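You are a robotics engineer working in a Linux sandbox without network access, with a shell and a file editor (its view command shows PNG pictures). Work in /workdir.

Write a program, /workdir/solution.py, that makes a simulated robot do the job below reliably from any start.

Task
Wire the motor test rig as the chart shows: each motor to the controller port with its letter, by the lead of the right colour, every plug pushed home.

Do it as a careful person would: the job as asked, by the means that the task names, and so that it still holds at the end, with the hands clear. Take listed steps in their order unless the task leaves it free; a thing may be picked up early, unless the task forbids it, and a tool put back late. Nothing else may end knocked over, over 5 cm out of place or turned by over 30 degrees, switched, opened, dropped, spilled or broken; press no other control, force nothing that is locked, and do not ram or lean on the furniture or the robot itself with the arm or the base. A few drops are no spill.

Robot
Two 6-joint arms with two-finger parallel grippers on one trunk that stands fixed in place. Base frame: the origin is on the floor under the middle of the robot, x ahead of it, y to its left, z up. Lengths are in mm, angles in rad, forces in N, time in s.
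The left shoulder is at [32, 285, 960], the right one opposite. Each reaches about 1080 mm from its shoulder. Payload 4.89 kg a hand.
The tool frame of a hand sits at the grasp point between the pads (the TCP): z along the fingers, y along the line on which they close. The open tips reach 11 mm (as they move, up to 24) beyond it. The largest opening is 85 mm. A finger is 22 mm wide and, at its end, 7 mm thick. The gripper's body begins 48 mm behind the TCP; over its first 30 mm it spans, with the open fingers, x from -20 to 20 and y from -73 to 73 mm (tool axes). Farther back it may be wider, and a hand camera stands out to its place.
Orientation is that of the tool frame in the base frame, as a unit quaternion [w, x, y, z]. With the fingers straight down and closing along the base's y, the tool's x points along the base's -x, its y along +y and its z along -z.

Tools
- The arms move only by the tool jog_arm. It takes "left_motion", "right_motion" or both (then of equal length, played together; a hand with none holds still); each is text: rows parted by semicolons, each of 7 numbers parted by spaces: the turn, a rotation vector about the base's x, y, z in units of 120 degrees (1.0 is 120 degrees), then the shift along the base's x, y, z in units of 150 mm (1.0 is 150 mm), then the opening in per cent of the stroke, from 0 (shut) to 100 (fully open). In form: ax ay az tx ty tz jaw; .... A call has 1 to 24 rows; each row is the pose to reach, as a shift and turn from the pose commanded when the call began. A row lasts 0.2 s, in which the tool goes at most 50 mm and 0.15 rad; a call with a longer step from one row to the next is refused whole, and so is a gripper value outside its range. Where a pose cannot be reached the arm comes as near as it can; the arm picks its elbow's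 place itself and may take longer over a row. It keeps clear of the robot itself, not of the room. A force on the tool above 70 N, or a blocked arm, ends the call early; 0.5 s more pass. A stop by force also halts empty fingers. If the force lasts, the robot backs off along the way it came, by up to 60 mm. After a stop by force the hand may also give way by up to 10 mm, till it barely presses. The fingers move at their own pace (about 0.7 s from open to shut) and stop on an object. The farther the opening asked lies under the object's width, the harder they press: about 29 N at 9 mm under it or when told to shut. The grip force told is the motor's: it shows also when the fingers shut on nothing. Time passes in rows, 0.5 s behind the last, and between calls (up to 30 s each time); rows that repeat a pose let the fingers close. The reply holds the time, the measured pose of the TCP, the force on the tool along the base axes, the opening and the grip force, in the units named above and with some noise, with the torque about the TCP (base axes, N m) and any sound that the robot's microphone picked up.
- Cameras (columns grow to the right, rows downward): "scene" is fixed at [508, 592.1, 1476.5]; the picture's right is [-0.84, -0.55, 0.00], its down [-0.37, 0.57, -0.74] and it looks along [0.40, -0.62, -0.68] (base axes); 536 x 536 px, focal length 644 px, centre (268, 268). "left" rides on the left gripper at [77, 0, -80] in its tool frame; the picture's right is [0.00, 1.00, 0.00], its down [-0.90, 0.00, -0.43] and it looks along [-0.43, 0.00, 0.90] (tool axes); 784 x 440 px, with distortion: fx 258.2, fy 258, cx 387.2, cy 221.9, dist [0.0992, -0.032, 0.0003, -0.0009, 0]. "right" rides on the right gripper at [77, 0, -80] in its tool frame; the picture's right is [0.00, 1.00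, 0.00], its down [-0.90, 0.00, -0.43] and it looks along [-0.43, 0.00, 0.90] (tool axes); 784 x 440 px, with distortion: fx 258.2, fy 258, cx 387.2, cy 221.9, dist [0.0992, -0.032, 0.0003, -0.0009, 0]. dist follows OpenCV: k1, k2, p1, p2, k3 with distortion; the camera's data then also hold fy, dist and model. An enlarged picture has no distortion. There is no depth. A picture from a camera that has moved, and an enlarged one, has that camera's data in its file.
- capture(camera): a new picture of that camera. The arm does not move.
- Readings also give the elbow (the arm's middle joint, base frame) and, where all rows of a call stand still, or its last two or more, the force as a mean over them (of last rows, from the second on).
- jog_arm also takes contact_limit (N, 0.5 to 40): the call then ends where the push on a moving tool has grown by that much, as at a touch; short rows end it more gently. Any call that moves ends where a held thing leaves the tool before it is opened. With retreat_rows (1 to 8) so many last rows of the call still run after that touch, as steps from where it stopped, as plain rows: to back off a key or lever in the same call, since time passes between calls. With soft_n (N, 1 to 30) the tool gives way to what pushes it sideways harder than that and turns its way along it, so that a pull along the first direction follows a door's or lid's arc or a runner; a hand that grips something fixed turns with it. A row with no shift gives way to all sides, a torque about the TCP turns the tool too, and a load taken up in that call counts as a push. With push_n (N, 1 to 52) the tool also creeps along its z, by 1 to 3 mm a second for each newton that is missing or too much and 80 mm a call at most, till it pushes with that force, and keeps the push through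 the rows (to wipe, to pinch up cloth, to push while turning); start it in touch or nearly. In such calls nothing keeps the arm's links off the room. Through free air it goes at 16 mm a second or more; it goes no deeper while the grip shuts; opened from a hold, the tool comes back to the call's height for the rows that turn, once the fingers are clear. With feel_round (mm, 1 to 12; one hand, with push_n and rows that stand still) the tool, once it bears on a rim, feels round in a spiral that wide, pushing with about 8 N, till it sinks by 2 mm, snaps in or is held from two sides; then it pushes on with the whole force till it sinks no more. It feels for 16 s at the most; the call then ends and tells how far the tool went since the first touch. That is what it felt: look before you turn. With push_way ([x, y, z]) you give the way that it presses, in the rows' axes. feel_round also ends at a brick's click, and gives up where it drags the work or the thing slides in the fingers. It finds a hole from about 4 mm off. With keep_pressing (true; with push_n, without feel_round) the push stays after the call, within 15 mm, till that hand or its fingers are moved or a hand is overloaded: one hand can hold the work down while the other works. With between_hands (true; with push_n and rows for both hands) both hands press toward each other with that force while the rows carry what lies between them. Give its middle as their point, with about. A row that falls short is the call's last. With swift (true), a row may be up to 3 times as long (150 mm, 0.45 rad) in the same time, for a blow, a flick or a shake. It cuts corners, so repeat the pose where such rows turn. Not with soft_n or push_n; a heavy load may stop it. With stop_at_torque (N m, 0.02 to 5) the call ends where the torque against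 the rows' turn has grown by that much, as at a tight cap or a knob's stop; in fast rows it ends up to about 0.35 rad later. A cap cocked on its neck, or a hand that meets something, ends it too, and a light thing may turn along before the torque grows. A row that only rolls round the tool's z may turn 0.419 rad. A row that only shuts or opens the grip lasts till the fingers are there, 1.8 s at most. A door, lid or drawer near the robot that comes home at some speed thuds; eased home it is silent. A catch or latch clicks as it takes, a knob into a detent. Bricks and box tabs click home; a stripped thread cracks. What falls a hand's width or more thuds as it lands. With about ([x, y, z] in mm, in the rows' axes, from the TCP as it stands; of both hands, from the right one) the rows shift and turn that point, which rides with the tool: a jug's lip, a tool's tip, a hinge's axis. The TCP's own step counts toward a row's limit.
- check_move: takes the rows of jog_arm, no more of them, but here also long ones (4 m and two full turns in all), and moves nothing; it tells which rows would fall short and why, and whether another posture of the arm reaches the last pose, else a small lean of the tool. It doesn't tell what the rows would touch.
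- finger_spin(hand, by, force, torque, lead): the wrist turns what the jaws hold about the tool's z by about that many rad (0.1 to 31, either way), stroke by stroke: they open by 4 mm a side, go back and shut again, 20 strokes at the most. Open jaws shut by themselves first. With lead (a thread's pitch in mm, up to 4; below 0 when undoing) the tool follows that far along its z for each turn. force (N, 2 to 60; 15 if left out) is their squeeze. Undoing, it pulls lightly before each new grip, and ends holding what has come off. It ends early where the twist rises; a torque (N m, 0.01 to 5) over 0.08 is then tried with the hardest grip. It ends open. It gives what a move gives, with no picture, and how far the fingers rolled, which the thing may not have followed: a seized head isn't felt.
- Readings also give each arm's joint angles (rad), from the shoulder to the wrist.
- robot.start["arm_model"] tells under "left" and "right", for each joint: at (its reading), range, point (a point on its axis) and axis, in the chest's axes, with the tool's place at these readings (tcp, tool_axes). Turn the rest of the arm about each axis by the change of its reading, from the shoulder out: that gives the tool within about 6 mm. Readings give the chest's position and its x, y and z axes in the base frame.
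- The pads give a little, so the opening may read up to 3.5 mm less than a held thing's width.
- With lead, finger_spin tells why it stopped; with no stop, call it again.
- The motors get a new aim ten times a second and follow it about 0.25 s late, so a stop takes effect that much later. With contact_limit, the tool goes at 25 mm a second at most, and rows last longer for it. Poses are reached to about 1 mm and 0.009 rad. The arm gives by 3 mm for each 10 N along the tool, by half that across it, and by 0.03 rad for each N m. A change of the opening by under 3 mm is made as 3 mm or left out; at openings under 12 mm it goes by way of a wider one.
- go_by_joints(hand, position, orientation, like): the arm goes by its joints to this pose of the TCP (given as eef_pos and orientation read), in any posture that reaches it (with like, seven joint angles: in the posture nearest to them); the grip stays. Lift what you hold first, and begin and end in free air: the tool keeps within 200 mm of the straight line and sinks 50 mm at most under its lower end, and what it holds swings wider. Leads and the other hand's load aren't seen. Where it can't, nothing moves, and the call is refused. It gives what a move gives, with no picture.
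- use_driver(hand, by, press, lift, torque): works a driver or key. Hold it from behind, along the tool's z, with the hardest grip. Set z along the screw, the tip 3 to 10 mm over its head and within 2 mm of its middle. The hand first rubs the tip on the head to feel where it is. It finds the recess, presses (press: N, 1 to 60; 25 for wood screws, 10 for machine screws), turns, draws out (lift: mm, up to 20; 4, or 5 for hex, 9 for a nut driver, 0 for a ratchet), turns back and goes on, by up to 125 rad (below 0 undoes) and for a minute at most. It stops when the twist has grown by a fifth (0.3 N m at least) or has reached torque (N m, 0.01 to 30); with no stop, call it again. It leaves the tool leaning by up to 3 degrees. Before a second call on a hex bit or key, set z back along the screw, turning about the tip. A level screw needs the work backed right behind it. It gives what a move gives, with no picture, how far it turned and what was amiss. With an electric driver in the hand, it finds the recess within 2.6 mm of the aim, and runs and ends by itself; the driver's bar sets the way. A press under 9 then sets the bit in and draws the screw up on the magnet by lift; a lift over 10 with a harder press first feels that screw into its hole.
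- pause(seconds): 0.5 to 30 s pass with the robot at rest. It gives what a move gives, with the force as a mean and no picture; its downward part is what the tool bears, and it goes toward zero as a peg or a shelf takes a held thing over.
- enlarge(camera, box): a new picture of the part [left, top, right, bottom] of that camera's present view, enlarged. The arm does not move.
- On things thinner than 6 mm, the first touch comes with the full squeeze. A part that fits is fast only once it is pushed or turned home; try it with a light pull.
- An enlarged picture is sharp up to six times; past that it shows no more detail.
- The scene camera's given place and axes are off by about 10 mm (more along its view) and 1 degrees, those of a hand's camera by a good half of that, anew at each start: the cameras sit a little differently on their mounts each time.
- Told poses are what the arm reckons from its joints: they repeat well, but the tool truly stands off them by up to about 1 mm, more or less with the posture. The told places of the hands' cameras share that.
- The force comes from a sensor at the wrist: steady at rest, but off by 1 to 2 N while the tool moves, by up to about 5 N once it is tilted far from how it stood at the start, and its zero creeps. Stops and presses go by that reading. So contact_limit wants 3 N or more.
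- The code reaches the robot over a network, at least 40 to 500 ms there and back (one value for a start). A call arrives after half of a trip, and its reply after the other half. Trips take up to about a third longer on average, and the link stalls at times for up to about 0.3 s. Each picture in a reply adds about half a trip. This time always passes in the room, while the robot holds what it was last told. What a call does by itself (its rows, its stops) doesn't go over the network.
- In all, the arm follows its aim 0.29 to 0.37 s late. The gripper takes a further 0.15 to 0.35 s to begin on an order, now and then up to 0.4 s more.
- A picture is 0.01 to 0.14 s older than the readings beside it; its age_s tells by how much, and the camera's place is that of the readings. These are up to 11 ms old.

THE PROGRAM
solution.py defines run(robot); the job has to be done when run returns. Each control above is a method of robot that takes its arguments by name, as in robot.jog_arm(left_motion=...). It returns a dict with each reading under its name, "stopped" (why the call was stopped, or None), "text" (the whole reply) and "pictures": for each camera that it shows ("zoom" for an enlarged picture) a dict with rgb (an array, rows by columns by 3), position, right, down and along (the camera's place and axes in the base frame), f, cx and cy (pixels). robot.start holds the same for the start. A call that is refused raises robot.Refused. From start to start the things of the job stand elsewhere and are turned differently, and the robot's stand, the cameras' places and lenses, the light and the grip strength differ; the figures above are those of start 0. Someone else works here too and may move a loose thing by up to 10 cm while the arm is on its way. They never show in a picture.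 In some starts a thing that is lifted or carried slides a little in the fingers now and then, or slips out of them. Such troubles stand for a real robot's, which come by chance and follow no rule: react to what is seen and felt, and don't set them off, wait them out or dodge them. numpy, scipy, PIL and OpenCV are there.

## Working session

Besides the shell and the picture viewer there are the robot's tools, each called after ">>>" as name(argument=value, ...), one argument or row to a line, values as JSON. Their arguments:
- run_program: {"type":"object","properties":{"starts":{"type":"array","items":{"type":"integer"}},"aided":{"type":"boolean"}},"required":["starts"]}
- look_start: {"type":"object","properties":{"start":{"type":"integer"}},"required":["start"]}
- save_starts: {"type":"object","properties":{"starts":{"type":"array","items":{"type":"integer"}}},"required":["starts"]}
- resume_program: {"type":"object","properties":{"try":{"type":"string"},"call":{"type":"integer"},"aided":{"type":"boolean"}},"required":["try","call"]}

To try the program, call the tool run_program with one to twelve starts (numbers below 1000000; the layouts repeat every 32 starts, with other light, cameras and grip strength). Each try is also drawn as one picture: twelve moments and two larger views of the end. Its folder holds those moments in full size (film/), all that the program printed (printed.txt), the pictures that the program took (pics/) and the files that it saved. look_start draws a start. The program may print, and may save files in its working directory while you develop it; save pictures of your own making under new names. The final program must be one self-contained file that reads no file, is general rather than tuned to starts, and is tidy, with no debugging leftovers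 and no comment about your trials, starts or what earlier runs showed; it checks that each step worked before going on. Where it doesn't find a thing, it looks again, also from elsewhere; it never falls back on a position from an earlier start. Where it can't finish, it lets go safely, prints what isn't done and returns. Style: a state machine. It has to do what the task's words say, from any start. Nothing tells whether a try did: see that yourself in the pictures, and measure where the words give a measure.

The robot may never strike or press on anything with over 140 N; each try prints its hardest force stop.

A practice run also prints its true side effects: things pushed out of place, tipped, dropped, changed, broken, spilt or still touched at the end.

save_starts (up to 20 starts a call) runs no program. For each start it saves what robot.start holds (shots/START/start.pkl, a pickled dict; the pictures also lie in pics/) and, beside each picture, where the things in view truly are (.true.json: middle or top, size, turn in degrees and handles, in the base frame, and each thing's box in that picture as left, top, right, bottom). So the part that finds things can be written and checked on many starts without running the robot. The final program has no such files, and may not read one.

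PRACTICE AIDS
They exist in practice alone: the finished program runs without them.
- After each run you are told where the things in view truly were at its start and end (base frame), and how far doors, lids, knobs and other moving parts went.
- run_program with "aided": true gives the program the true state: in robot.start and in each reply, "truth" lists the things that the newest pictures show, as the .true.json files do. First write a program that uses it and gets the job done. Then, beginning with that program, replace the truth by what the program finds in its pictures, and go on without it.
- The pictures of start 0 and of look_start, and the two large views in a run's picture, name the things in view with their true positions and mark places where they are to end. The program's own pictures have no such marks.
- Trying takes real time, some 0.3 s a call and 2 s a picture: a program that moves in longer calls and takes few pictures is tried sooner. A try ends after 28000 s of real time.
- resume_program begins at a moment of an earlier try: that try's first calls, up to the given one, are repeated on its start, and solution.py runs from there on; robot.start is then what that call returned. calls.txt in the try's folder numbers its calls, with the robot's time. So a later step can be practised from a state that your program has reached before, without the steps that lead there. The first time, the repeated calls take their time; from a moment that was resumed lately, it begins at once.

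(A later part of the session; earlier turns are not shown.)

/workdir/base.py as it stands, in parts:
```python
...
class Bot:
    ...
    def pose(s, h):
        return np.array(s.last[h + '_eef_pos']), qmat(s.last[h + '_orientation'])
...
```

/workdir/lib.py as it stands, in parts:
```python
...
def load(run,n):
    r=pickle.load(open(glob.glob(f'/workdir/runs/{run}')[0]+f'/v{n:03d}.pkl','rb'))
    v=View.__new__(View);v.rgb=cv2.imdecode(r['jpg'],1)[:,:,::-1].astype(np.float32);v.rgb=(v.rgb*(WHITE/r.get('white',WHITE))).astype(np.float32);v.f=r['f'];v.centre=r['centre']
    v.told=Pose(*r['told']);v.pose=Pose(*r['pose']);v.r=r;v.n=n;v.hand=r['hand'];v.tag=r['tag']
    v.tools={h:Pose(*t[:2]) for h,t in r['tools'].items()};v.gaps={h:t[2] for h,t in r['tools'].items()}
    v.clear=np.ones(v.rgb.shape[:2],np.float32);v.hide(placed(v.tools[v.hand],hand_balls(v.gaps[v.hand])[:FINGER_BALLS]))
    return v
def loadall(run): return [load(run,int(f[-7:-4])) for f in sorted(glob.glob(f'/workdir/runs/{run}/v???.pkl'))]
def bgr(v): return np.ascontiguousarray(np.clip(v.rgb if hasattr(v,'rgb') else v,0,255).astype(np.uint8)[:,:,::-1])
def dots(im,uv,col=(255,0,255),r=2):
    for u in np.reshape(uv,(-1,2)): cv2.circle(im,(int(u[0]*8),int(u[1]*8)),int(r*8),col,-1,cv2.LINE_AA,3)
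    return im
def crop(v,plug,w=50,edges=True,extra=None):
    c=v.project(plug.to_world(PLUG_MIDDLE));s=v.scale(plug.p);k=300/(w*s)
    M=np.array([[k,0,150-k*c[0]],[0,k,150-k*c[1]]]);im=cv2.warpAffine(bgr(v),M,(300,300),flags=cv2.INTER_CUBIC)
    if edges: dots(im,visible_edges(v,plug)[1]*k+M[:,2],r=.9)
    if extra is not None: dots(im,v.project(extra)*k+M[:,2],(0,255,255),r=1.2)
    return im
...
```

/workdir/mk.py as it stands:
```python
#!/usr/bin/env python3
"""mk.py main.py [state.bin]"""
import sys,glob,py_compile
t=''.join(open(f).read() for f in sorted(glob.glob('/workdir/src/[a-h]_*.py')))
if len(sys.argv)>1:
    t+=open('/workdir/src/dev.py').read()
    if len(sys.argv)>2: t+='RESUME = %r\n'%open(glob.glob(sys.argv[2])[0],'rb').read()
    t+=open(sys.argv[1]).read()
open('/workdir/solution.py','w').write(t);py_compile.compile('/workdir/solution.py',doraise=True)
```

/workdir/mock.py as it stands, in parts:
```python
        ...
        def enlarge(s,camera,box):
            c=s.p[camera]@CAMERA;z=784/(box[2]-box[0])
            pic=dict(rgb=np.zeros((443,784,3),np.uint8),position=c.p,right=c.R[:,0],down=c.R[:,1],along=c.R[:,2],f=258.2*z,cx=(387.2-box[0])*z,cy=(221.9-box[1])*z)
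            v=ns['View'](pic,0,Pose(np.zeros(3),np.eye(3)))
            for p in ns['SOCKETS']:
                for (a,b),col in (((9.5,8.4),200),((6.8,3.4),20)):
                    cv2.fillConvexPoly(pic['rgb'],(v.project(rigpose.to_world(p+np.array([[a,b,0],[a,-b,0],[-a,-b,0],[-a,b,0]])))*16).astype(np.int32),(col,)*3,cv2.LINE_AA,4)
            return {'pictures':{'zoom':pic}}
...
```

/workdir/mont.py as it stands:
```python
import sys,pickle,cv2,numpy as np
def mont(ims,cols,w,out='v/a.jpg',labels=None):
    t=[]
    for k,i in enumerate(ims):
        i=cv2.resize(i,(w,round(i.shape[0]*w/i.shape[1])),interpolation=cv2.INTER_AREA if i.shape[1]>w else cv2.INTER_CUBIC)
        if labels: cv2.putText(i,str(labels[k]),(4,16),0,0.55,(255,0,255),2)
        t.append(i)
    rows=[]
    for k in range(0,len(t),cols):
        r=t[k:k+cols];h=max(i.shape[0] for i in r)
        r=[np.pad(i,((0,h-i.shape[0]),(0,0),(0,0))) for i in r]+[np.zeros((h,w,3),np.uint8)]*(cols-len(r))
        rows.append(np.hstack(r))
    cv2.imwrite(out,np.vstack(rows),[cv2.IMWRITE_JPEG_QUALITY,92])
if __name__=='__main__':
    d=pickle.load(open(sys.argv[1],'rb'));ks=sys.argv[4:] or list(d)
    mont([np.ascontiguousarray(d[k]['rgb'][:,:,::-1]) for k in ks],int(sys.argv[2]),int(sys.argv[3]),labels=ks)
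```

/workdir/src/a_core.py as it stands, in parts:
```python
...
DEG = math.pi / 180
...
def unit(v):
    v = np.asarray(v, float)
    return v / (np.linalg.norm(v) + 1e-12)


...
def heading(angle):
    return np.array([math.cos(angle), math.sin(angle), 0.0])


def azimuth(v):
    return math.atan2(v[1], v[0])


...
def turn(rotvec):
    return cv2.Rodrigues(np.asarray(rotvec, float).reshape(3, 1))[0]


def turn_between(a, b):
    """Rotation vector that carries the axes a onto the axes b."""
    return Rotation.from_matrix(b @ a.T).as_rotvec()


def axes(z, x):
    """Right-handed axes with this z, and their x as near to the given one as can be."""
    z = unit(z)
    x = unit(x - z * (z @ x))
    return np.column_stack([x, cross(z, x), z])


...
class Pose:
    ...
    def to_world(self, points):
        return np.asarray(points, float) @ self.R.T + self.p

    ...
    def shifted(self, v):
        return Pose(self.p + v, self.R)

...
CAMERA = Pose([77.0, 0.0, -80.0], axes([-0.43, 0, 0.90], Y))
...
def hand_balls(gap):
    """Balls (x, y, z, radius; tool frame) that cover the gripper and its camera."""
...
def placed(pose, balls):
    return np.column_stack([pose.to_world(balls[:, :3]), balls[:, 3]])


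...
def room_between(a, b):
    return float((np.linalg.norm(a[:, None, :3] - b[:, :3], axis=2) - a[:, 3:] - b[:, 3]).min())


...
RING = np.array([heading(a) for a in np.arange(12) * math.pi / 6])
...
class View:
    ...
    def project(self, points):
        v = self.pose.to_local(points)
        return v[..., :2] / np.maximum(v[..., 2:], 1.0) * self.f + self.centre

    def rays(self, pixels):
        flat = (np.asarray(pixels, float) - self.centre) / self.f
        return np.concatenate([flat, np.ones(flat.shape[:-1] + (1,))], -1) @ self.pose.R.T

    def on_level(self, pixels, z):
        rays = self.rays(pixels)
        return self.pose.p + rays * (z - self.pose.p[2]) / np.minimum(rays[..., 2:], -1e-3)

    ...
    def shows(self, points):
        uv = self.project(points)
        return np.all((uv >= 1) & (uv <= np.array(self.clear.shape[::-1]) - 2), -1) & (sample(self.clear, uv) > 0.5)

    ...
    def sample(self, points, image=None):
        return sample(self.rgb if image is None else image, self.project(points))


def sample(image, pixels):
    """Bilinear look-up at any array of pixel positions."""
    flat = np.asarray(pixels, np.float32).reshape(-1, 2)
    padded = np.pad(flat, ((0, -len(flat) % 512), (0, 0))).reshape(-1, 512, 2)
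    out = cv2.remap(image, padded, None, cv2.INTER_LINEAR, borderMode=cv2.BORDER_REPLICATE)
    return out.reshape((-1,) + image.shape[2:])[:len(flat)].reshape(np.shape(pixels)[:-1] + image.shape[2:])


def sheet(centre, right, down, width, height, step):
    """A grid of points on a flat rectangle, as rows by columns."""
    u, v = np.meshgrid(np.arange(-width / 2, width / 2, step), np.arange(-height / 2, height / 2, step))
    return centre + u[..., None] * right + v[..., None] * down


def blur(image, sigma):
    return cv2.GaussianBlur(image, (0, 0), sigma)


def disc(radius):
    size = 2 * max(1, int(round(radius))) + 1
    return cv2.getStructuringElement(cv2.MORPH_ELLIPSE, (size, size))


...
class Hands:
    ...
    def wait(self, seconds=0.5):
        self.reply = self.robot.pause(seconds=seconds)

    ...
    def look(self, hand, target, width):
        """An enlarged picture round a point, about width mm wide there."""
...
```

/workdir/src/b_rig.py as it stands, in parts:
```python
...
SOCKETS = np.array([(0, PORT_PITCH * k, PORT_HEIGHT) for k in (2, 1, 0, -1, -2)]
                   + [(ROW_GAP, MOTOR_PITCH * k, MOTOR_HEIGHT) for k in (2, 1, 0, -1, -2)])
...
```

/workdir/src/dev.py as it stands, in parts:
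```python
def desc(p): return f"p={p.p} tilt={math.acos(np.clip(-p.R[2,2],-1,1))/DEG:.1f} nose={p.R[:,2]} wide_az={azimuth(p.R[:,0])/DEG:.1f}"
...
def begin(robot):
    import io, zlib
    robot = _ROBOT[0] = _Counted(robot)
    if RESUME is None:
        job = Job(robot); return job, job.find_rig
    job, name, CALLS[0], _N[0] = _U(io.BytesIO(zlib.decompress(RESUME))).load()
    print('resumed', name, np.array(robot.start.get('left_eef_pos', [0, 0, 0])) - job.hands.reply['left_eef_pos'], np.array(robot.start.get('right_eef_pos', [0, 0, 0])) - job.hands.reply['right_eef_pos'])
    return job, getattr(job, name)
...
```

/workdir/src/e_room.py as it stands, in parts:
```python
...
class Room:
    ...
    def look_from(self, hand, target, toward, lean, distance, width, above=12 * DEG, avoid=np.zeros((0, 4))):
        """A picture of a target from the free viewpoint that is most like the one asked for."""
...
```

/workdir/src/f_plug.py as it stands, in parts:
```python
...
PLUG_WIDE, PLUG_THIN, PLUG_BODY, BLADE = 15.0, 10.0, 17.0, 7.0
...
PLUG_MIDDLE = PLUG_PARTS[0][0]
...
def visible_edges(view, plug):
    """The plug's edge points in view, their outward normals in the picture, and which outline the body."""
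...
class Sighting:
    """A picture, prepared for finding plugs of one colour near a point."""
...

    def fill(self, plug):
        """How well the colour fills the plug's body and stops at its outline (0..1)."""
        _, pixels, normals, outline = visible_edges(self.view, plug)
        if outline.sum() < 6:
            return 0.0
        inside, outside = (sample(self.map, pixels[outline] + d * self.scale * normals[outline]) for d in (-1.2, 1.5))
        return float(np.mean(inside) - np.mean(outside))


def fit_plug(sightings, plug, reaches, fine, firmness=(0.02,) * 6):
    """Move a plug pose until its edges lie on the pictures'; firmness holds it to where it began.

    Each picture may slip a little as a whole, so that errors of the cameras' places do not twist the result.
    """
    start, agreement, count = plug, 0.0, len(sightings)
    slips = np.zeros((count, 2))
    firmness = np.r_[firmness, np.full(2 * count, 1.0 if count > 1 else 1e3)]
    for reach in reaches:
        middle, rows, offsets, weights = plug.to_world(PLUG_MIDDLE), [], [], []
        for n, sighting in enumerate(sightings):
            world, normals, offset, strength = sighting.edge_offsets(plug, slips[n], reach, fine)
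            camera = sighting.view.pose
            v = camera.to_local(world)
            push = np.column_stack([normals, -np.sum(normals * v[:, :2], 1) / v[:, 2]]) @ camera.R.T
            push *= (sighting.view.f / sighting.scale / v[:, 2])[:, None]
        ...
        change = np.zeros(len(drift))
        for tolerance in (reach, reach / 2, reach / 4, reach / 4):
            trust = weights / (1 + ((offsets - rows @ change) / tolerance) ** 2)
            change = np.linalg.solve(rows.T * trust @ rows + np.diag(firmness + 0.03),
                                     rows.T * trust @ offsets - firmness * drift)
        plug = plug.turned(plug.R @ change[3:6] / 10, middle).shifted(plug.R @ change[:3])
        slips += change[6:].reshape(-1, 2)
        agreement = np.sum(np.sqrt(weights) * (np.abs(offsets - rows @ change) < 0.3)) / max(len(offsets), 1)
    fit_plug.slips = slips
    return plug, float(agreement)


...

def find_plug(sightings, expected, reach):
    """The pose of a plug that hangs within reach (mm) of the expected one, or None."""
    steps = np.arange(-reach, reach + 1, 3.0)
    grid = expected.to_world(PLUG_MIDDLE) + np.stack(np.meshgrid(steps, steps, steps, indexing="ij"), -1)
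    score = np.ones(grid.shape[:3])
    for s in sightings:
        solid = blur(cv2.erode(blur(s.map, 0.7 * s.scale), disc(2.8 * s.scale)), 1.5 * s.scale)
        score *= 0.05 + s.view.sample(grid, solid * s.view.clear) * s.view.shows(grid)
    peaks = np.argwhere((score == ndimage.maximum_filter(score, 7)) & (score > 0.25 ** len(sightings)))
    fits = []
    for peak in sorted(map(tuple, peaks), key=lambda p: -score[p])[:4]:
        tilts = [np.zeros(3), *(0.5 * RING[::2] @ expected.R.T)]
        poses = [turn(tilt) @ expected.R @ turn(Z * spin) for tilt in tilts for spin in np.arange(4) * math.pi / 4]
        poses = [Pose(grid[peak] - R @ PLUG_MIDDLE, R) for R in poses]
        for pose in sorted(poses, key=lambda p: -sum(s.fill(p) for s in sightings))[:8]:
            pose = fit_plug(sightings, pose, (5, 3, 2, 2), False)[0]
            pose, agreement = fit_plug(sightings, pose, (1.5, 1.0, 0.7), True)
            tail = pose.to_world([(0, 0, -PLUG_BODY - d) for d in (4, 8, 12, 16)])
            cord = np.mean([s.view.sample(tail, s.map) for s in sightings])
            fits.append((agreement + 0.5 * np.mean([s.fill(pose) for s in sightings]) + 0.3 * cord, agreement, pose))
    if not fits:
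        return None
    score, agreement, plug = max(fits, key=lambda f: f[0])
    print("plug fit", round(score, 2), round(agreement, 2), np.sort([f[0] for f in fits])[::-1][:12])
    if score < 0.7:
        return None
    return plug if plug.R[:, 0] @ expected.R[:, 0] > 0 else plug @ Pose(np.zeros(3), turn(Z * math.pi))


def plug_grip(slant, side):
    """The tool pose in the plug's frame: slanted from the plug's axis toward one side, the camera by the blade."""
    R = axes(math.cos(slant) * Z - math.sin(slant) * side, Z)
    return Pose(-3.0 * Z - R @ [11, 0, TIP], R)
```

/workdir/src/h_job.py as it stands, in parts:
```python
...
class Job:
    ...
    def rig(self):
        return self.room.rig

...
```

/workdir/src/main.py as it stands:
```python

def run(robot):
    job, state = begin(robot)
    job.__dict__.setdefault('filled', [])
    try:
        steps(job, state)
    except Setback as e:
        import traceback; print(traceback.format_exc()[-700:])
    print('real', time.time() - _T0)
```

View /workdir/v/a.jpg

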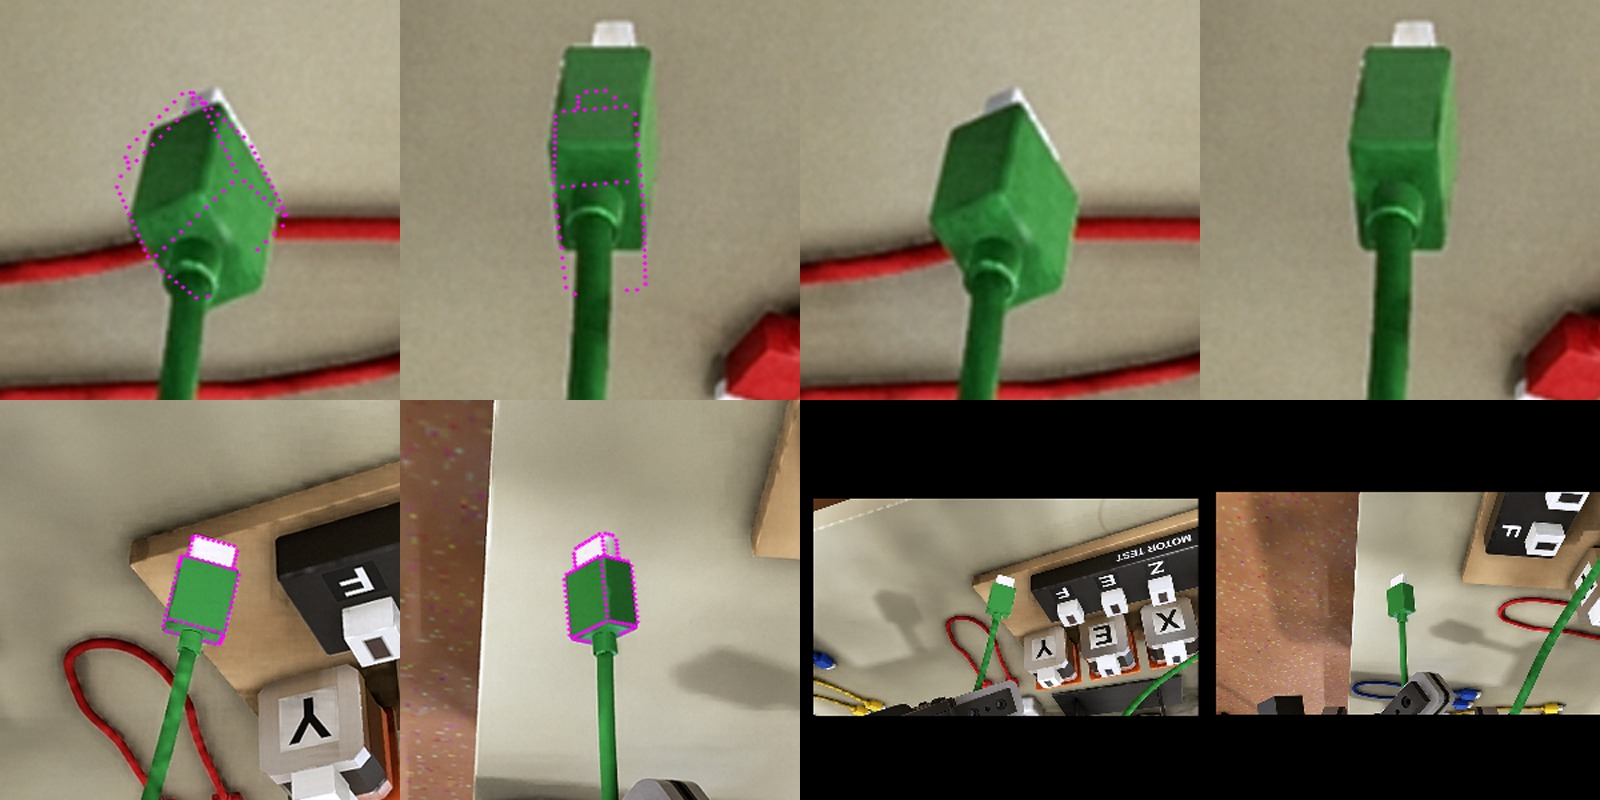

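```bash
cd /workdir && ls runs/013_start13/film runs/013_start13/pics | head -60; cat > t8.py <<'EOF'
exec(open('lib.py').read())
import json
run='013_start13'
for n in (16,17):
    v=load(run,n);L=v.tools['left'];R=v.tools['right']
    print('left',L.p,L.R[:,2],'right',R.p,R.R[:,2],'cam',v.pose.p, (R@CAMERA).p)
    b=placed(R,hand_balls(60.))
    line=np.array([[*(L.p+52*heading(-20*DEG)+h*Z),2] for h in range(-250,0,10)])
    print(room_between(b,line))
EOF
python3 t8.py
```

```text
runs/013_start13/film:
00_0s.png
01_16s.png
02_32s.png
03_40s.png
04_55s.png
05_69s.png
06_85s.png
07_100s.png
08_118s.png
09_124s.png
10_142s.png
11_150s.png

runs/013_start13/pics:
053_zoom.json
053_zoom.png
060_zoom.json
060_zoom.png
062_zoom.json
062_zoom.png
069_zoom.json
069_zoom.png
071_zoom.json
071_zoom.png
079_zoom.json
079_zoom.png
083_zoom.json
083_zoom.png
085_zoom.json
085_zoom.png
left [ 841.6   50.4 1092.2] [ 0.17 -0.06 -0.98] right [ 872.3  -46.3 1000.8] [ 0.16  0.6  -0.79] cam [ 838.81 -158.3  1019.71] [ 843.45 -152.44 1016.03]
67.40844289330836
left [ 841.5   50.5 1092.3] [ 0.17 -0.06 -0.98] right [806.8   0.2 992.4] [ 0.66  0.24 -0.71] cam [694.66 -37.62 998.08] [702.37 -37.43 995.28]
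75.28364205345063
```

```bash
cd /workdir && python3 -c "
import cv2
from mont import mont
mont([cv2.imread('runs/013_start13/film/'+f) for f in ('07_100s.png','08_118s.png','09_124s.png','10_142s.png')],2,800)"
```

```text
(no output)
```

View /workdir/v/a.jpg

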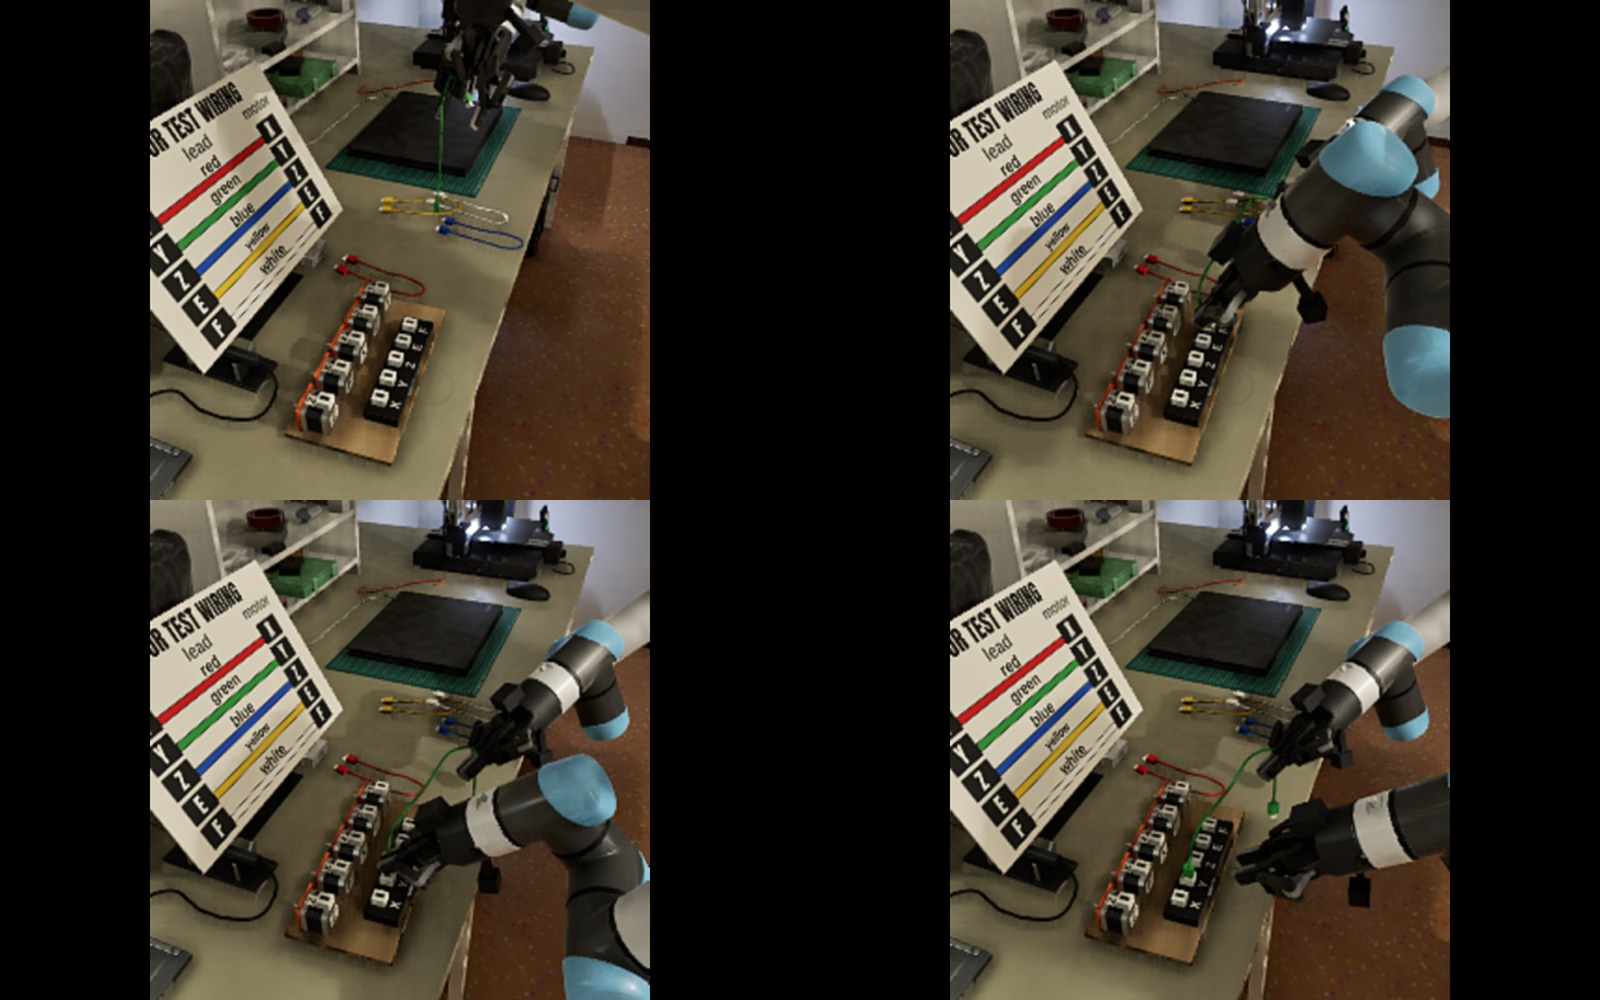

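```bash
cd /workdir && cat > t8.py <<'EOF'
exec(open('lib.py').read())
import zlib,io
class _U(pickle.Unpickler):
    def persistent_load(self, k): return None if k == 'robot' else globals()[k[1:]]
def state(f): return _U(io.BytesIO(zlib.decompress(open(glob.glob(f)[0],'rb').read()))).load()[0]
if __name__=='__main__':
  job=state('runs/013_start13/state_044_regrip.bin')
  print(job.rig.p,job.yaw/DEG,{h:(m.p,turn_between(np.eye(3),m.R)/DEG) for h,m in job.hands.mount.items()})
  run='013_start13'
  ims=[]
  for n in (16,17):
    v=load(run,n);im=bgr(v);dots(im,v.project(job.rig.to_world(SOCKETS)));ims.append(im)
  A=[load(run,n) for n in (16,17)]
  top=A[0].tools['left']
  e=Pose([893,33,824],axes([-0.1,0,-1],heading(25*DEG)))
  mids=[]
  for v,px in zip(A,((404/800*784,104/800*784),(401/800*784,76/800*784))):
    r=unit(v.rays(np.array(px)));mids.append((v.pose.p,r))
  (a,r),(b,s)=mids;t=np.linalg.lstsq(np.c_[r,-s],b-a,rcond=None)[0];print(a+t[0]*r,b+t[1]*s,t)
  mont(ims,2,800)
EOF
python3 t8.py
```

```text
[842.06 335.32 748.06] 4.273497441366155 {'left': (array([  2.2 ,  -3.88, -10.25]), array([-0.34, -0.08, -0.  ])), 'right': (array([ 2.43,  0.12, -7.86]), array([ 0.07,  0.47, -0.04]))}
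[890.81  34.74 826.69] [888.89  32.04 823.47] [277.89 270.3 ]
```

View /workdir/v/a.jpg

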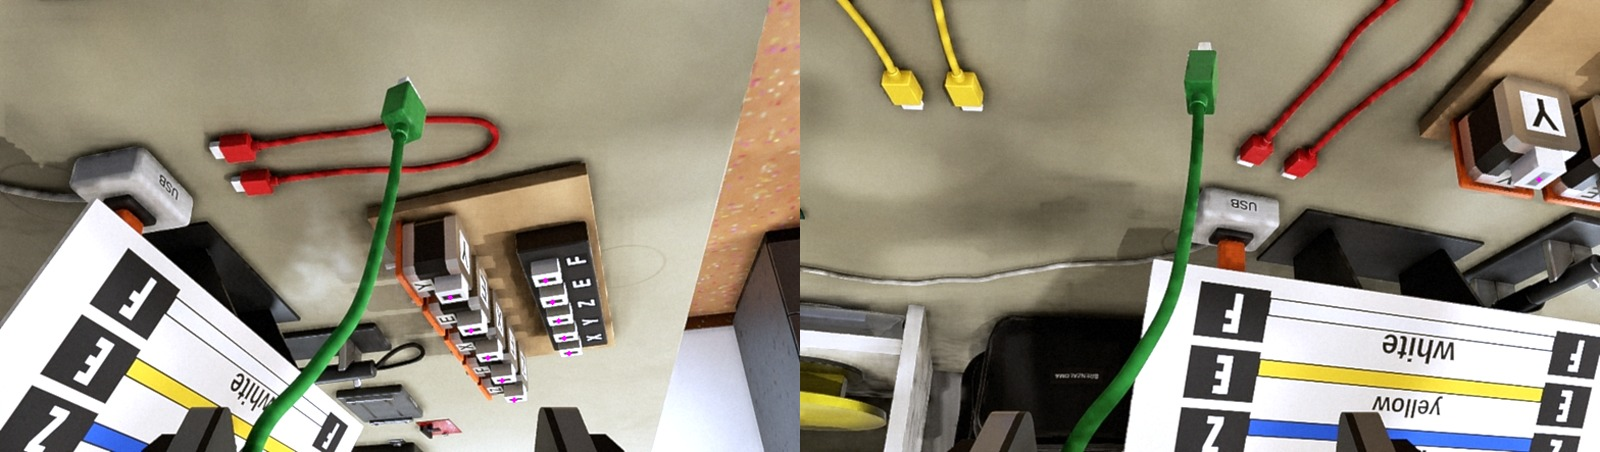

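```bash
cd /workdir && python3 - <<'EOF'
import re
s=open('src/f_plug.py').read()
s=s.replace('''    def fill(self, plug):
        """How well the colour fills the plug's body and stops at its outline (0..1)."""
        _, pixels, normals, outline = visible_edges(self.view, plug)
        if outline.sum() < 6:
            return 0.0
        inside, outside = (sample(self.map, pixels[outline] + d * self.scale * normals[outline]) for d in (-1.2, 1.5))
        return float(np.mean(inside) - np.mean(outside))
''','''    def fill(self, plug, slip=0.0):
        """How well the colour fills the plug's body and stops at its outline (0..1)."""
        _, pixels, normals, outline = visible_edges(self.view, plug)
        if outline.sum() < 6:
            return 0.0
        inside, outside = (sample(self.map, pixels[outline] + self.scale * (slip + d * normals[outline]))
                           for d in (-1.2, 1.5))
        return float(np.mean(inside) - np.mean(outside))

    def tail(self, plug, slip=0.0):
        """How well the colour shows where the cord leaves the plug (0..1)."""
        pixels = self.view.project(plug.to_world([(0, 0, -PLUG_BODY - d) for d in (4, 8, 12, 16)]))
        return float(np.mean(sample(self.map, pixels + self.scale * slip)))


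# A plug's pose; by how much (mm) each picture shows it aside of that; the share of its edges that were found.
Fit = collections.namedtuple("Fit", "plug slips agreement")
''')
s=s.replace('''def fit_plug(sightings, plug, reaches, fine, firmness=(0.02,) * 6):''','''def fit_plug(sightings, plug, reaches, fine, firmness=(0.02,) * 6, slips=()):''')
s=s.replace('''so that errors of the cameras' places do not twist the result.''','''so that a swing or a camera's error does not twist the result.''')
s=s.replace('''    slips = np.zeros((count, 2))
    firmness = np.r_[firmness, np.full(2 * count, 1.0 if count > 1 else 1e3)]''','''    slips = np.vstack([np.reshape(slips, (-1, 2)), np.zeros((count - len(slips), 2))])
    firmness = np.r_[firmness, np.full(2 * count, 0.4 if count > 1 else 1e3)]''')
s=s.replace('''    fit_plug.slips = slips
    return plug, float(agreement)''','''    return Fit(plug, slips, float(agreement))''')
a=s.index('def find_plug');b=s.index('def plug_grip')
s=s[:a]+'''def find_plug(sightings, expected, reach):
    """The best fit for a plug that hangs within reach (mm) of the expected one, and its score."""
    steps = np.arange(-reach, reach + 1, 3.0)
    grid = expected.to_world(PLUG_MIDDLE) + np.stack(np.meshgrid(steps, steps, steps, indexing="ij"), -1)
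    solids = [blur(cv2.erode(blur(s.map, 0.7 * s.scale), disc(2.8 * s.scale)), 1.5 * s.scale) * s.view.clear
              for s in sightings]
    score = np.prod([0.05 + s.view.sample(grid, solid) * s.view.shows(grid) for s, solid in zip(sightings, solids)], 0)
    peaks = np.argwhere((score == ndimage.maximum_filter(score, 7)) & (score > 0.25 ** len(sightings)))
    window = sheet(np.zeros(2), np.array([1, 0]), np.array([0, 1]), 17, 17, 1.0).reshape(-1, 2) + 0.5
    best = (0.0, None)
    for peak in sorted(map(tuple, peaks), key=lambda p: -score[p])[:4]:
        masses = [sample(solid, s.view.project(grid[peak]) + window * s.scale) ** 2 + 1e-6
                  for s, solid in zip(sightings, solids)]
        slips = [mass @ window / mass.sum() for mass in masses]
        tilts = [np.zeros(3), *(0.5 * RING[::2] @ expected.R.T)]
        poses = [turn(tilt) @ expected.R @ turn(Z * spin) for tilt in tilts for spin in np.arange(4) * math.pi / 4]
        poses = [Pose(grid[peak] - R @ PLUG_MIDDLE, R) for R in poses]

        def looks(pose, slips):
            return np.mean([0.5 * s.fill(pose, d) + 0.3 * s.tail(pose, d) for s, d in zip(sightings, slips)])

        for pose in sorted(poses, key=lambda p: -looks(p, slips))[:8]:
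            fit = fit_plug(sightings, pose, (5, 3, 2, 2), False, slips=slips)
            fit = fit_plug(sightings, fit.plug, (1.5, 1.0, 0.7), True, slips=fit.slips)
            merit = fit.agreement + looks(fit.plug, fit.slips) - 0.03 * max(0, np.abs(fit.slips).max() - 2)
            best = max(best, (merit, fit), key=lambda pair: pair[0])
    merit, fit = best
    if fit is not None and fit.plug.R[:, 0] @ expected.R[:, 0] < 0:
        fit = fit._replace(plug=fit.plug @ Pose(np.zeros(3), turn(Z * math.pi)))
    return fit, merit


'''+s[b:]
open('src/f_plug.py','w').write(s)
EOF
cat > t7.py <<'EOF'
exec(open('lib.py').read())
run='013_start13'
A=[load(run,n) for n in (16,17)]
top=A[0].tools['left']; toward=azimuth(-top.R[:,0])
expected = Pose(top.p + 52 * heading(toward) - 240 * Z, axes(-Z - 0.18 * heading(toward), heading(toward)))
S=[Sighting(v,'green',expected.p) for v in A]
t=time.time();f,m=find_plug(S,expected,36);print(time.time()-t,m,f.agreement,desc(f.plug),f.slips)
ims=[]
for s,d in zip(S,f.slips):
    c=s.view.pose
    p=f.plug.shifted(c.R[:,:2]@d)
    g=fit_plug([s],p,(1.5,1,.7),True);print(g.agreement,desc(g.plug))
    ims+=[crop(s.view,p),crop(s.view,g.plug)]
B=[load(run,n) for n in (21,22)]
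e=Pose([755.53,238.66,819.99],axes([-0.16,0.31,-0.94],heading(58*DEG)))
S=[Sighting(v,'green',e.p) for v in B]
f,m=find_plug(S,e,24);print(m,desc(f.plug),f.slips)
print(B[0].tools['right'].R, azimuth(B[0].tools['right'].R[:,2])/DEG)
mont(ims,4,400)
EOF
python3 t7.py
```

```text
0.14927983283996582 0.938644297460633 0.4175812438526923 p=[892.91  34.68 820.15] tilt=16.6 nose=[ 0.23  0.16 -0.96] wide_az=24.7 [[-0.34  1.69]
 [-0.86 -1.49]]
0.39458768820906437 p=[893.35  35.89 821.7 ] tilt=17.6 nose=[ 0.19  0.23 -0.95] wide_az=19.6
0.58362160198225 p=[892.87  33.43 818.35] tilt=15.9 nose=[ 0.23  0.14 -0.96] wide_az=24.2
1.3885882409822807 p=[755.59 238.63 819.93] tilt=20.2 nose=[-0.16  0.31 -0.94] wide_az=58.5 [[ 0.04 -0.16]
 [ 0.07  0.14]]
[[-0.52 -0.72  0.46]
 [-0.13  0.6   0.79]
 [-0.85  0.35 -0.4 ]] 59.606959452640965
```

View /workdir/v/a.jpg

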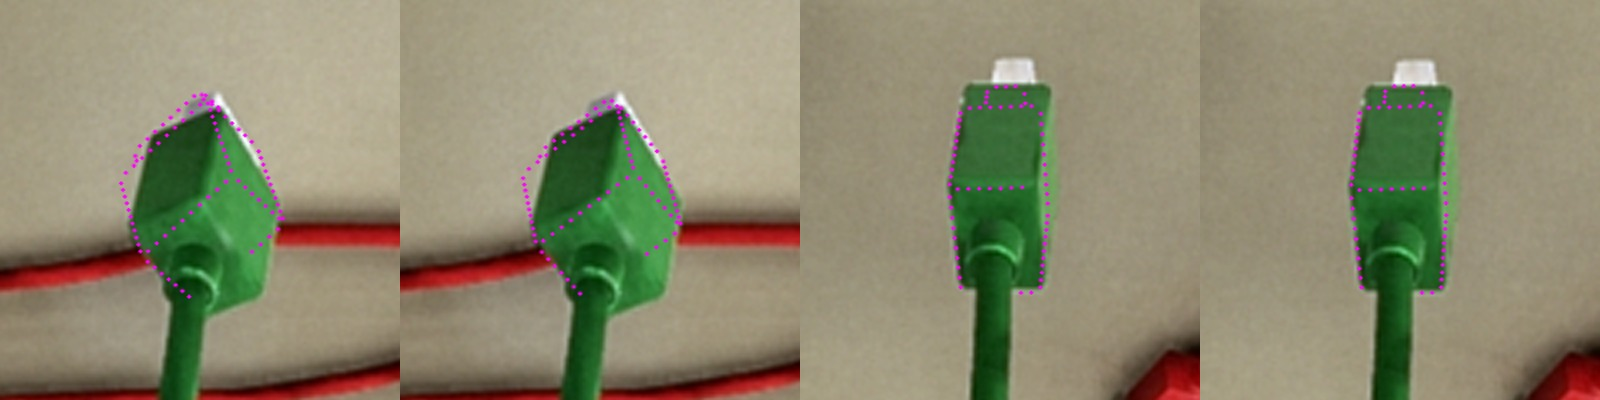

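```bash
cd /workdir && cat > src/probe5.py <<'EOF'

def run(robot):
    job, state = begin(robot)
    hands, room = job.hands, job.room
    top = hands.aim["left"]; toward = azimuth(-top.R[:, 0])
    mid = top.p + 52 * heading(toward) - 255 * Z
    hands.opening["right"] = 60.0
    room.look_from("right", mid, 40 * DEG, 40 * DEG, 230, 120, 8 * DEG)
    for i in range(17):
        hands.wait(0.5 if i < 11 else 2.0)
        hands.look("right", mid, 120)
EOF
./mk.py src/probe5.py runs/013_start13/state_044_regrip.bin
```

```text
(no output)
```

>>> resume_program(
  try="013_start13",
  call=44,
)

```text
start 13: the program ran to its end; ended at 149 s after 36 calls; force stops 0; side effects: mr green lead out is still touched; picture: runs/014_start13/film.png
truly, at the start (base frame, mm): red lead middle [933.0, 142.0, 752.0]; red plug middle [1026.0, 148.0, 755.0], turned -6.0 degrees; red plug middle [1022.0, 114.0, 755.0], turned 8.0 degrees; green lead middle [932.0, 48.0, 752.0]; green plug middle [1021.0, 78.0, 755.0], turned 1.0 degrees; green plug middle [1026.0, 44.0, 755.0], turned 14.0 degrees; blue lead middle [798.0, -48.0, 752.0]; blue plug middle [890.0, -35.0, 755.0], turned -6.0 degrees; blue plug middle [889.0, -69.0, 755.0], turned 4.0 degrees; yellow lead middle [943.0, -106.0, 753.0]; yellow plug middle [1024.0, -61.0, 755.0], turned -162.0 degrees; yellow plug middle [1034.0, -93.0, 755.0], turned 167.0 degrees; white lead middle [848.0, -126.0, 752.0]; white plug middle [942.0, -122.0, 755.0], turned -11.0 degrees; white plug middle [937.0, -155.0, 755.0], turned 1.0 degrees; motor test rig middle [878.0, 337.0, 783.0], turned -86.0 degrees
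truly, at the end (base frame, mm): red lead middle [933.0, 142.0, 752.0]; red plug middle [1026.0, 148.0, 755.0], turned -6.0 degrees; red plug middle [1022.0, 114.0, 755.0], turned 8.0 degrees; green lead middle [891.0, -2.0, 995.0]; green plug middle [837.0, 51.0, 1069.0], turned -110.0 degrees; green plug middle [894.0, 20.0, 843.0], turned -164.0 degrees; blue lead middle [798.0, -48.0, 752.0]; blue plug middle [890.0, -35.0, 755.0], turned -101.0 degrees; blue plug middle [889.0, -69.0, 755.0], turned 4.0 degrees; yellow lead middle [943.0, -106.0, 753.0]; yellow plug middle [1024.0, -61.0, 755.0], turned -162.0 degrees; yellow plug middle [1034.0, -93.0, 755.0], turned 167.0 degrees; white lead middle [848.0, -126.0, 752.0]; white plug middle [942.0, -122.0, 755.0], turned -11.0 degrees; white plug middle [937.0, -155.0, 755.0], turned 1.0 degrees; usb stick middle [1100.0, 130.0, 803.0], turned -90.0 degrees
resumed regrip [0.1 0.  0.1] [-0.2  0.   0.1]
```

```bash
cd /workdir && cat > t9.py <<'EOF'
exec(open('lib.py').read())
A=loadall('014_start13')
mont([bgr(v)[:,172:612] for v in A],6,260,labels=[f"{v.r['clock']:.1f}" for v in A])
EOF
python3 t9.py
```

```text
(no output)
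```

View /workdir/v/a.jpg

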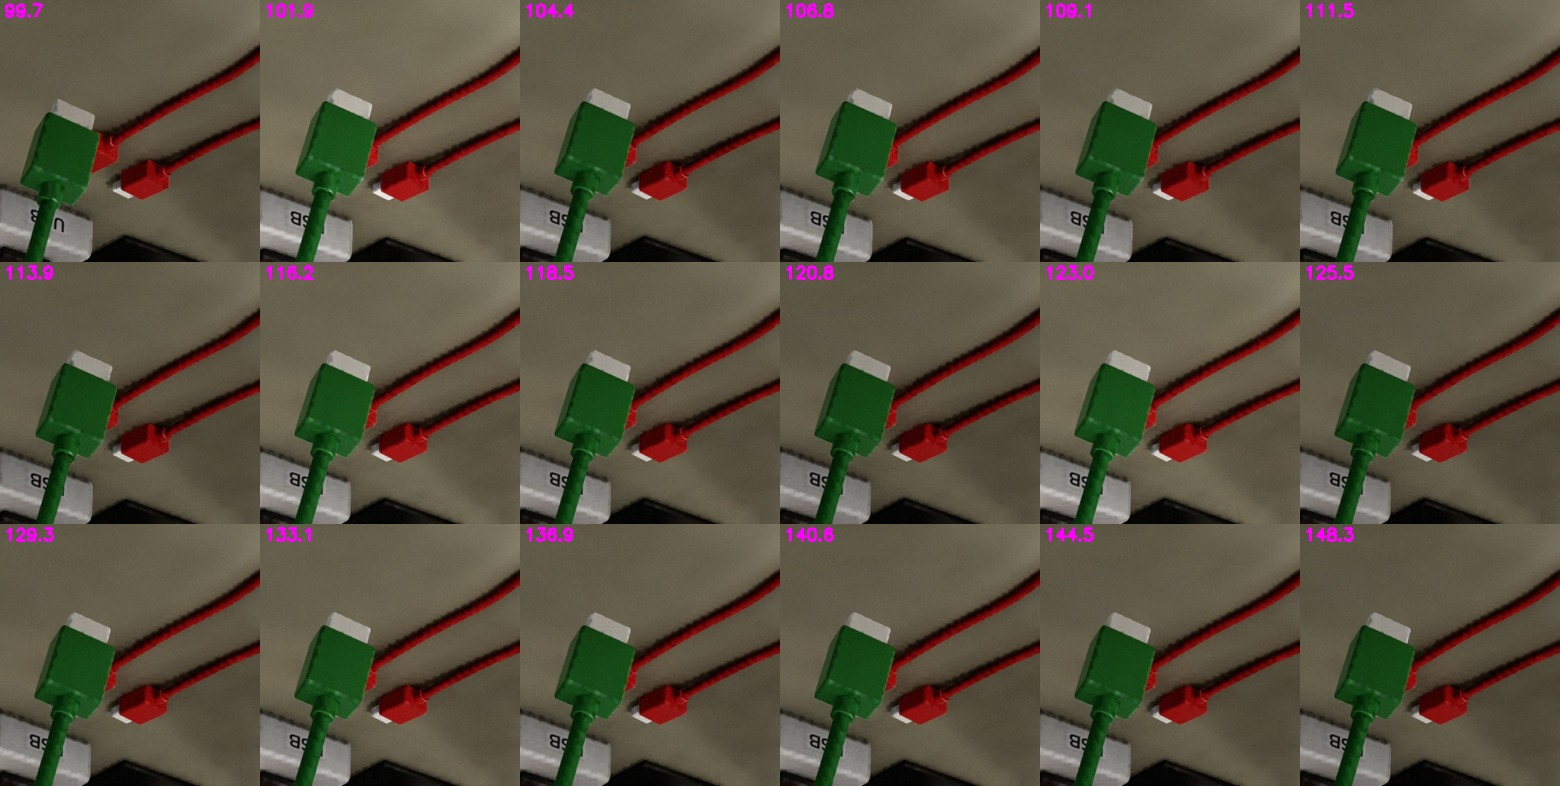

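```bash
cd /workdir && cat > t7.py <<'EOF'
exec(open('lib.py').read())
A=[load('013_start13',n) for n in (16,17)]+[load('014_start13',n) for n in (16,20)]
ims=[]
for v in A:
    s=Sighting(v,'green',np.array([894,20,843.]))
    solid=blur(cv2.erode(blur(s.map, 0.7 * s.scale), disc(2.8 * s.scale)), 1.5 * s.scale)
    solid[300:]=0
    r,c=np.unravel_index(solid.argmax(),solid.shape)
    out=[]
    for z in (830,845,860):
      mid=v.on_level(np.array([c,r]),z)
      for tilt in [np.zeros(3),*(0.35*RING[::2])]:
        for spin in range(0,180,20):
            R=turn(tilt)@axes(-Z,heading(spin*DEG));p=Pose(mid-R@PLUG_MIDDLE,R)
            f=fit_plug([s],p,(5,3,2,2),False);f=fit_plug([s],f.plug,(1.5,1,.7,.7),True)
            out.append((f.agreement+.5*s.fill(f.plug)+.3*s.tail(f.plug),f))
    out.sort(key=lambda o:-o[0])
    for m,f in out[:2]: print(v.n,round(m,2),f.plug.to_world(PLUG_MIDDLE),desc(f.plug))
    ims.append(crop(v,out[0][1].plug))
mont(ims,4,400)
EOF
python3 t7.py
```

```text
16 1.37 [888.06  23.99 842.09] p=[887.44  25.76 833.8 ] tilt=12.8 nose=[-0.07  0.21 -0.98] wide_az=102.9
16 1.37 [888.13  24.37 841.72] p=[887.5   26.11 833.43] tilt=12.6 nose=[-0.07  0.21 -0.98] wide_az=103.4
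17 1.28 [889.87  31.78 828.77] p=[894.25  33.65 821.73] tilt=34.1 nose=[ 0.52  0.22 -0.83] wide_az=24.8
17 1.27 [890.01  31.83 828.66] p=[894.4   33.71 821.63] tilt=34.1 nose=[ 0.52  0.22 -0.83] wide_az=24.9
16 1.35 [904.76  21.34 843.94] p=[904.36  22.97 835.6 ] tilt=11.4 nose=[-0.05  0.19 -0.98] wide_az=104.0
16 1.35 [904.59  21.22 844.07] p=[904.2   22.86 835.73] tilt=11.4 nose=[-0.05  0.19 -0.98] wide_az=104.1
20 1.38 [896.22  19.94 844.98] p=[895.63  21.72 836.69] tilt=12.7 nose=[-0.07  0.21 -0.98] wide_az=106.0
20 1.37 [896.47  20.11 844.8 ] p=[895.84  21.86 836.51] tilt=12.6 nose=[-0.07  0.21 -0.98] wide_az=105.9
```

View /workdir/v/a.jpg

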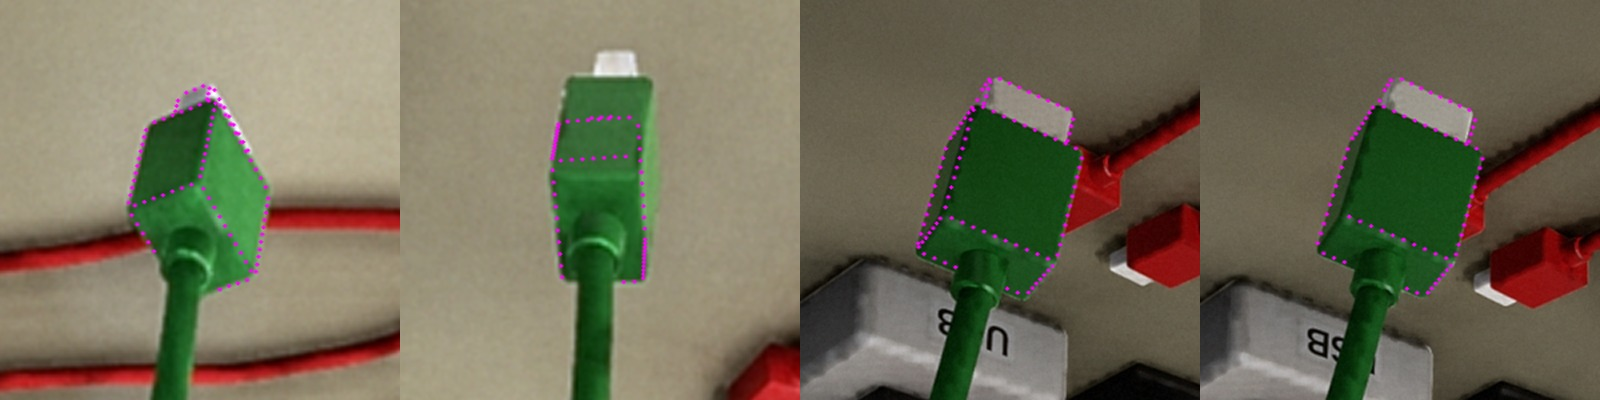

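```bash
cd /workdir && cat > src/probe5.py <<'EOF'

def run(robot):
    job, state = begin(robot)
    hands, room = job.hands, job.room
    top = hands.aim["left"]; toward = azimuth(-top.R[:, 0])
    expected = Pose(top.p + 52 * heading(toward) - 240 * Z, axes(-Z - 0.18 * heading(toward), heading(toward)))
    middle = expected.to_world(PLUG_MIDDLE)
    cord = np.array([[*(middle + Z * height), 25] for height in range(0, 120, 30)])
    hands.opening["right"] = 60.0
    def snap(k):
        p = hands.robot.enlarge(camera="scene", box=[200, 0, 460, 260])["pictures"]["zoom"]["rgb"]
        cv2.imwrite(f"s{k}.png", p[:, :, ::-1])
        hands.look("left", middle + 100 * Z, 400)
    snap(0)
    for k, (toward, lean) in enumerate(np.radians([(75, 38), (20, 36)])):
        room.look_from("right", middle + 25 * Z, toward, lean, 230, 400, 8 * DEG, cord)
        snap(k + 1)
    hands.look("right", middle, 400)
EOF
./mk.py src/probe5.py runs/013_start13/state_044_regrip.bin
```

```text
(no output)
```

>>> resume_program(
  try="013_start13",
  call=44,
)

```text
start 13: the program ran to its end; ended at 111 s after 11 calls; force stops 0; side effects: mr green lead out is still touched; mr green lead is still touched; picture: runs/015_start13/film.png
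truly, at the start (base frame, mm): red lead middle [933.0, 142.0, 752.0]; red plug middle [1026.0, 148.0, 755.0], turned -6.0 degrees; red plug middle [1022.0, 114.0, 755.0], turned 8.0 degrees; green lead middle [932.0, 48.0, 752.0]; green plug middle [1021.0, 78.0, 755.0], turned 1.0 degrees; green plug middle [1026.0, 44.0, 755.0], turned 14.0 degrees; blue lead middle [798.0, -48.0, 752.0]; blue plug middle [890.0, -35.0, 755.0], turned -6.0 degrees; blue plug middle [889.0, -69.0, 755.0], turned 4.0 degrees; yellow lead middle [943.0, -106.0, 753.0]; yellow plug middle [1024.0, -61.0, 755.0], turned -162.0 degrees; yellow plug middle [1034.0, -93.0, 755.0], turned 167.0 degrees; white lead middle [848.0, -126.0, 752.0]; white plug middle [942.0, -122.0, 755.0], turned -11.0 degrees; white plug middle [937.0, -155.0, 755.0], turned 1.0 degrees; motor test rig middle [878.0, 337.0, 783.0], turned -86.0 degrees
truly, at the end (base frame, mm): red lead middle [933.0, 142.0, 752.0]; red plug middle [1026.0, 148.0, 755.0], turned -6.0 degrees; red plug middle [1022.0, 114.0, 755.0], turned 8.0 degrees; green lead middle [858.0, 9.0, 989.0]; green plug middle [837.0, 52.0, 1069.0], turned -110.0 degrees; green plug middle [877.0, 32.0, 838.0], turned 115.0 degrees; blue lead middle [798.0, -48.0, 752.0]; blue plug middle [890.0, -35.0, 755.0], turned -101.0 degrees; blue plug middle [889.0, -69.0, 755.0], turned 4.0 degrees; yellow lead middle [943.0, -106.0, 753.0]; yellow plug middle [1024.0, -61.0, 755.0], turned -162.0 degrees; yellow plug middle [1034.0, -93.0, 755.0], turned 167.0 degrees; white lead middle [848.0, -126.0, 752.0]; white plug middle [942.0, -122.0, 755.0], turned -11.0 degrees; white plug middle [937.0, -155.0, 755.0], turned 1.0 degrees; usb stick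 middle [1100.0, 130.0, 803.0], turned -90.0 degrees
resumed regrip [0.1 0.  0.1] [-0.2  0.   0.1]
```

```bash
cd /workdir && cat > t9.py <<'EOF'
exec(open('lib.py').read())
A=loadall('015_start13')
mont([cv2.imread(f'runs/015_start13/s{k}.png') for k in range(3)]+[bgr(v) for v in A],3,530,labels=list('012')+[f"{v.hand} {v.r['clock']:.1f}" for v in A])
EOF
python3 t9.py
```

```text
(no output)
```

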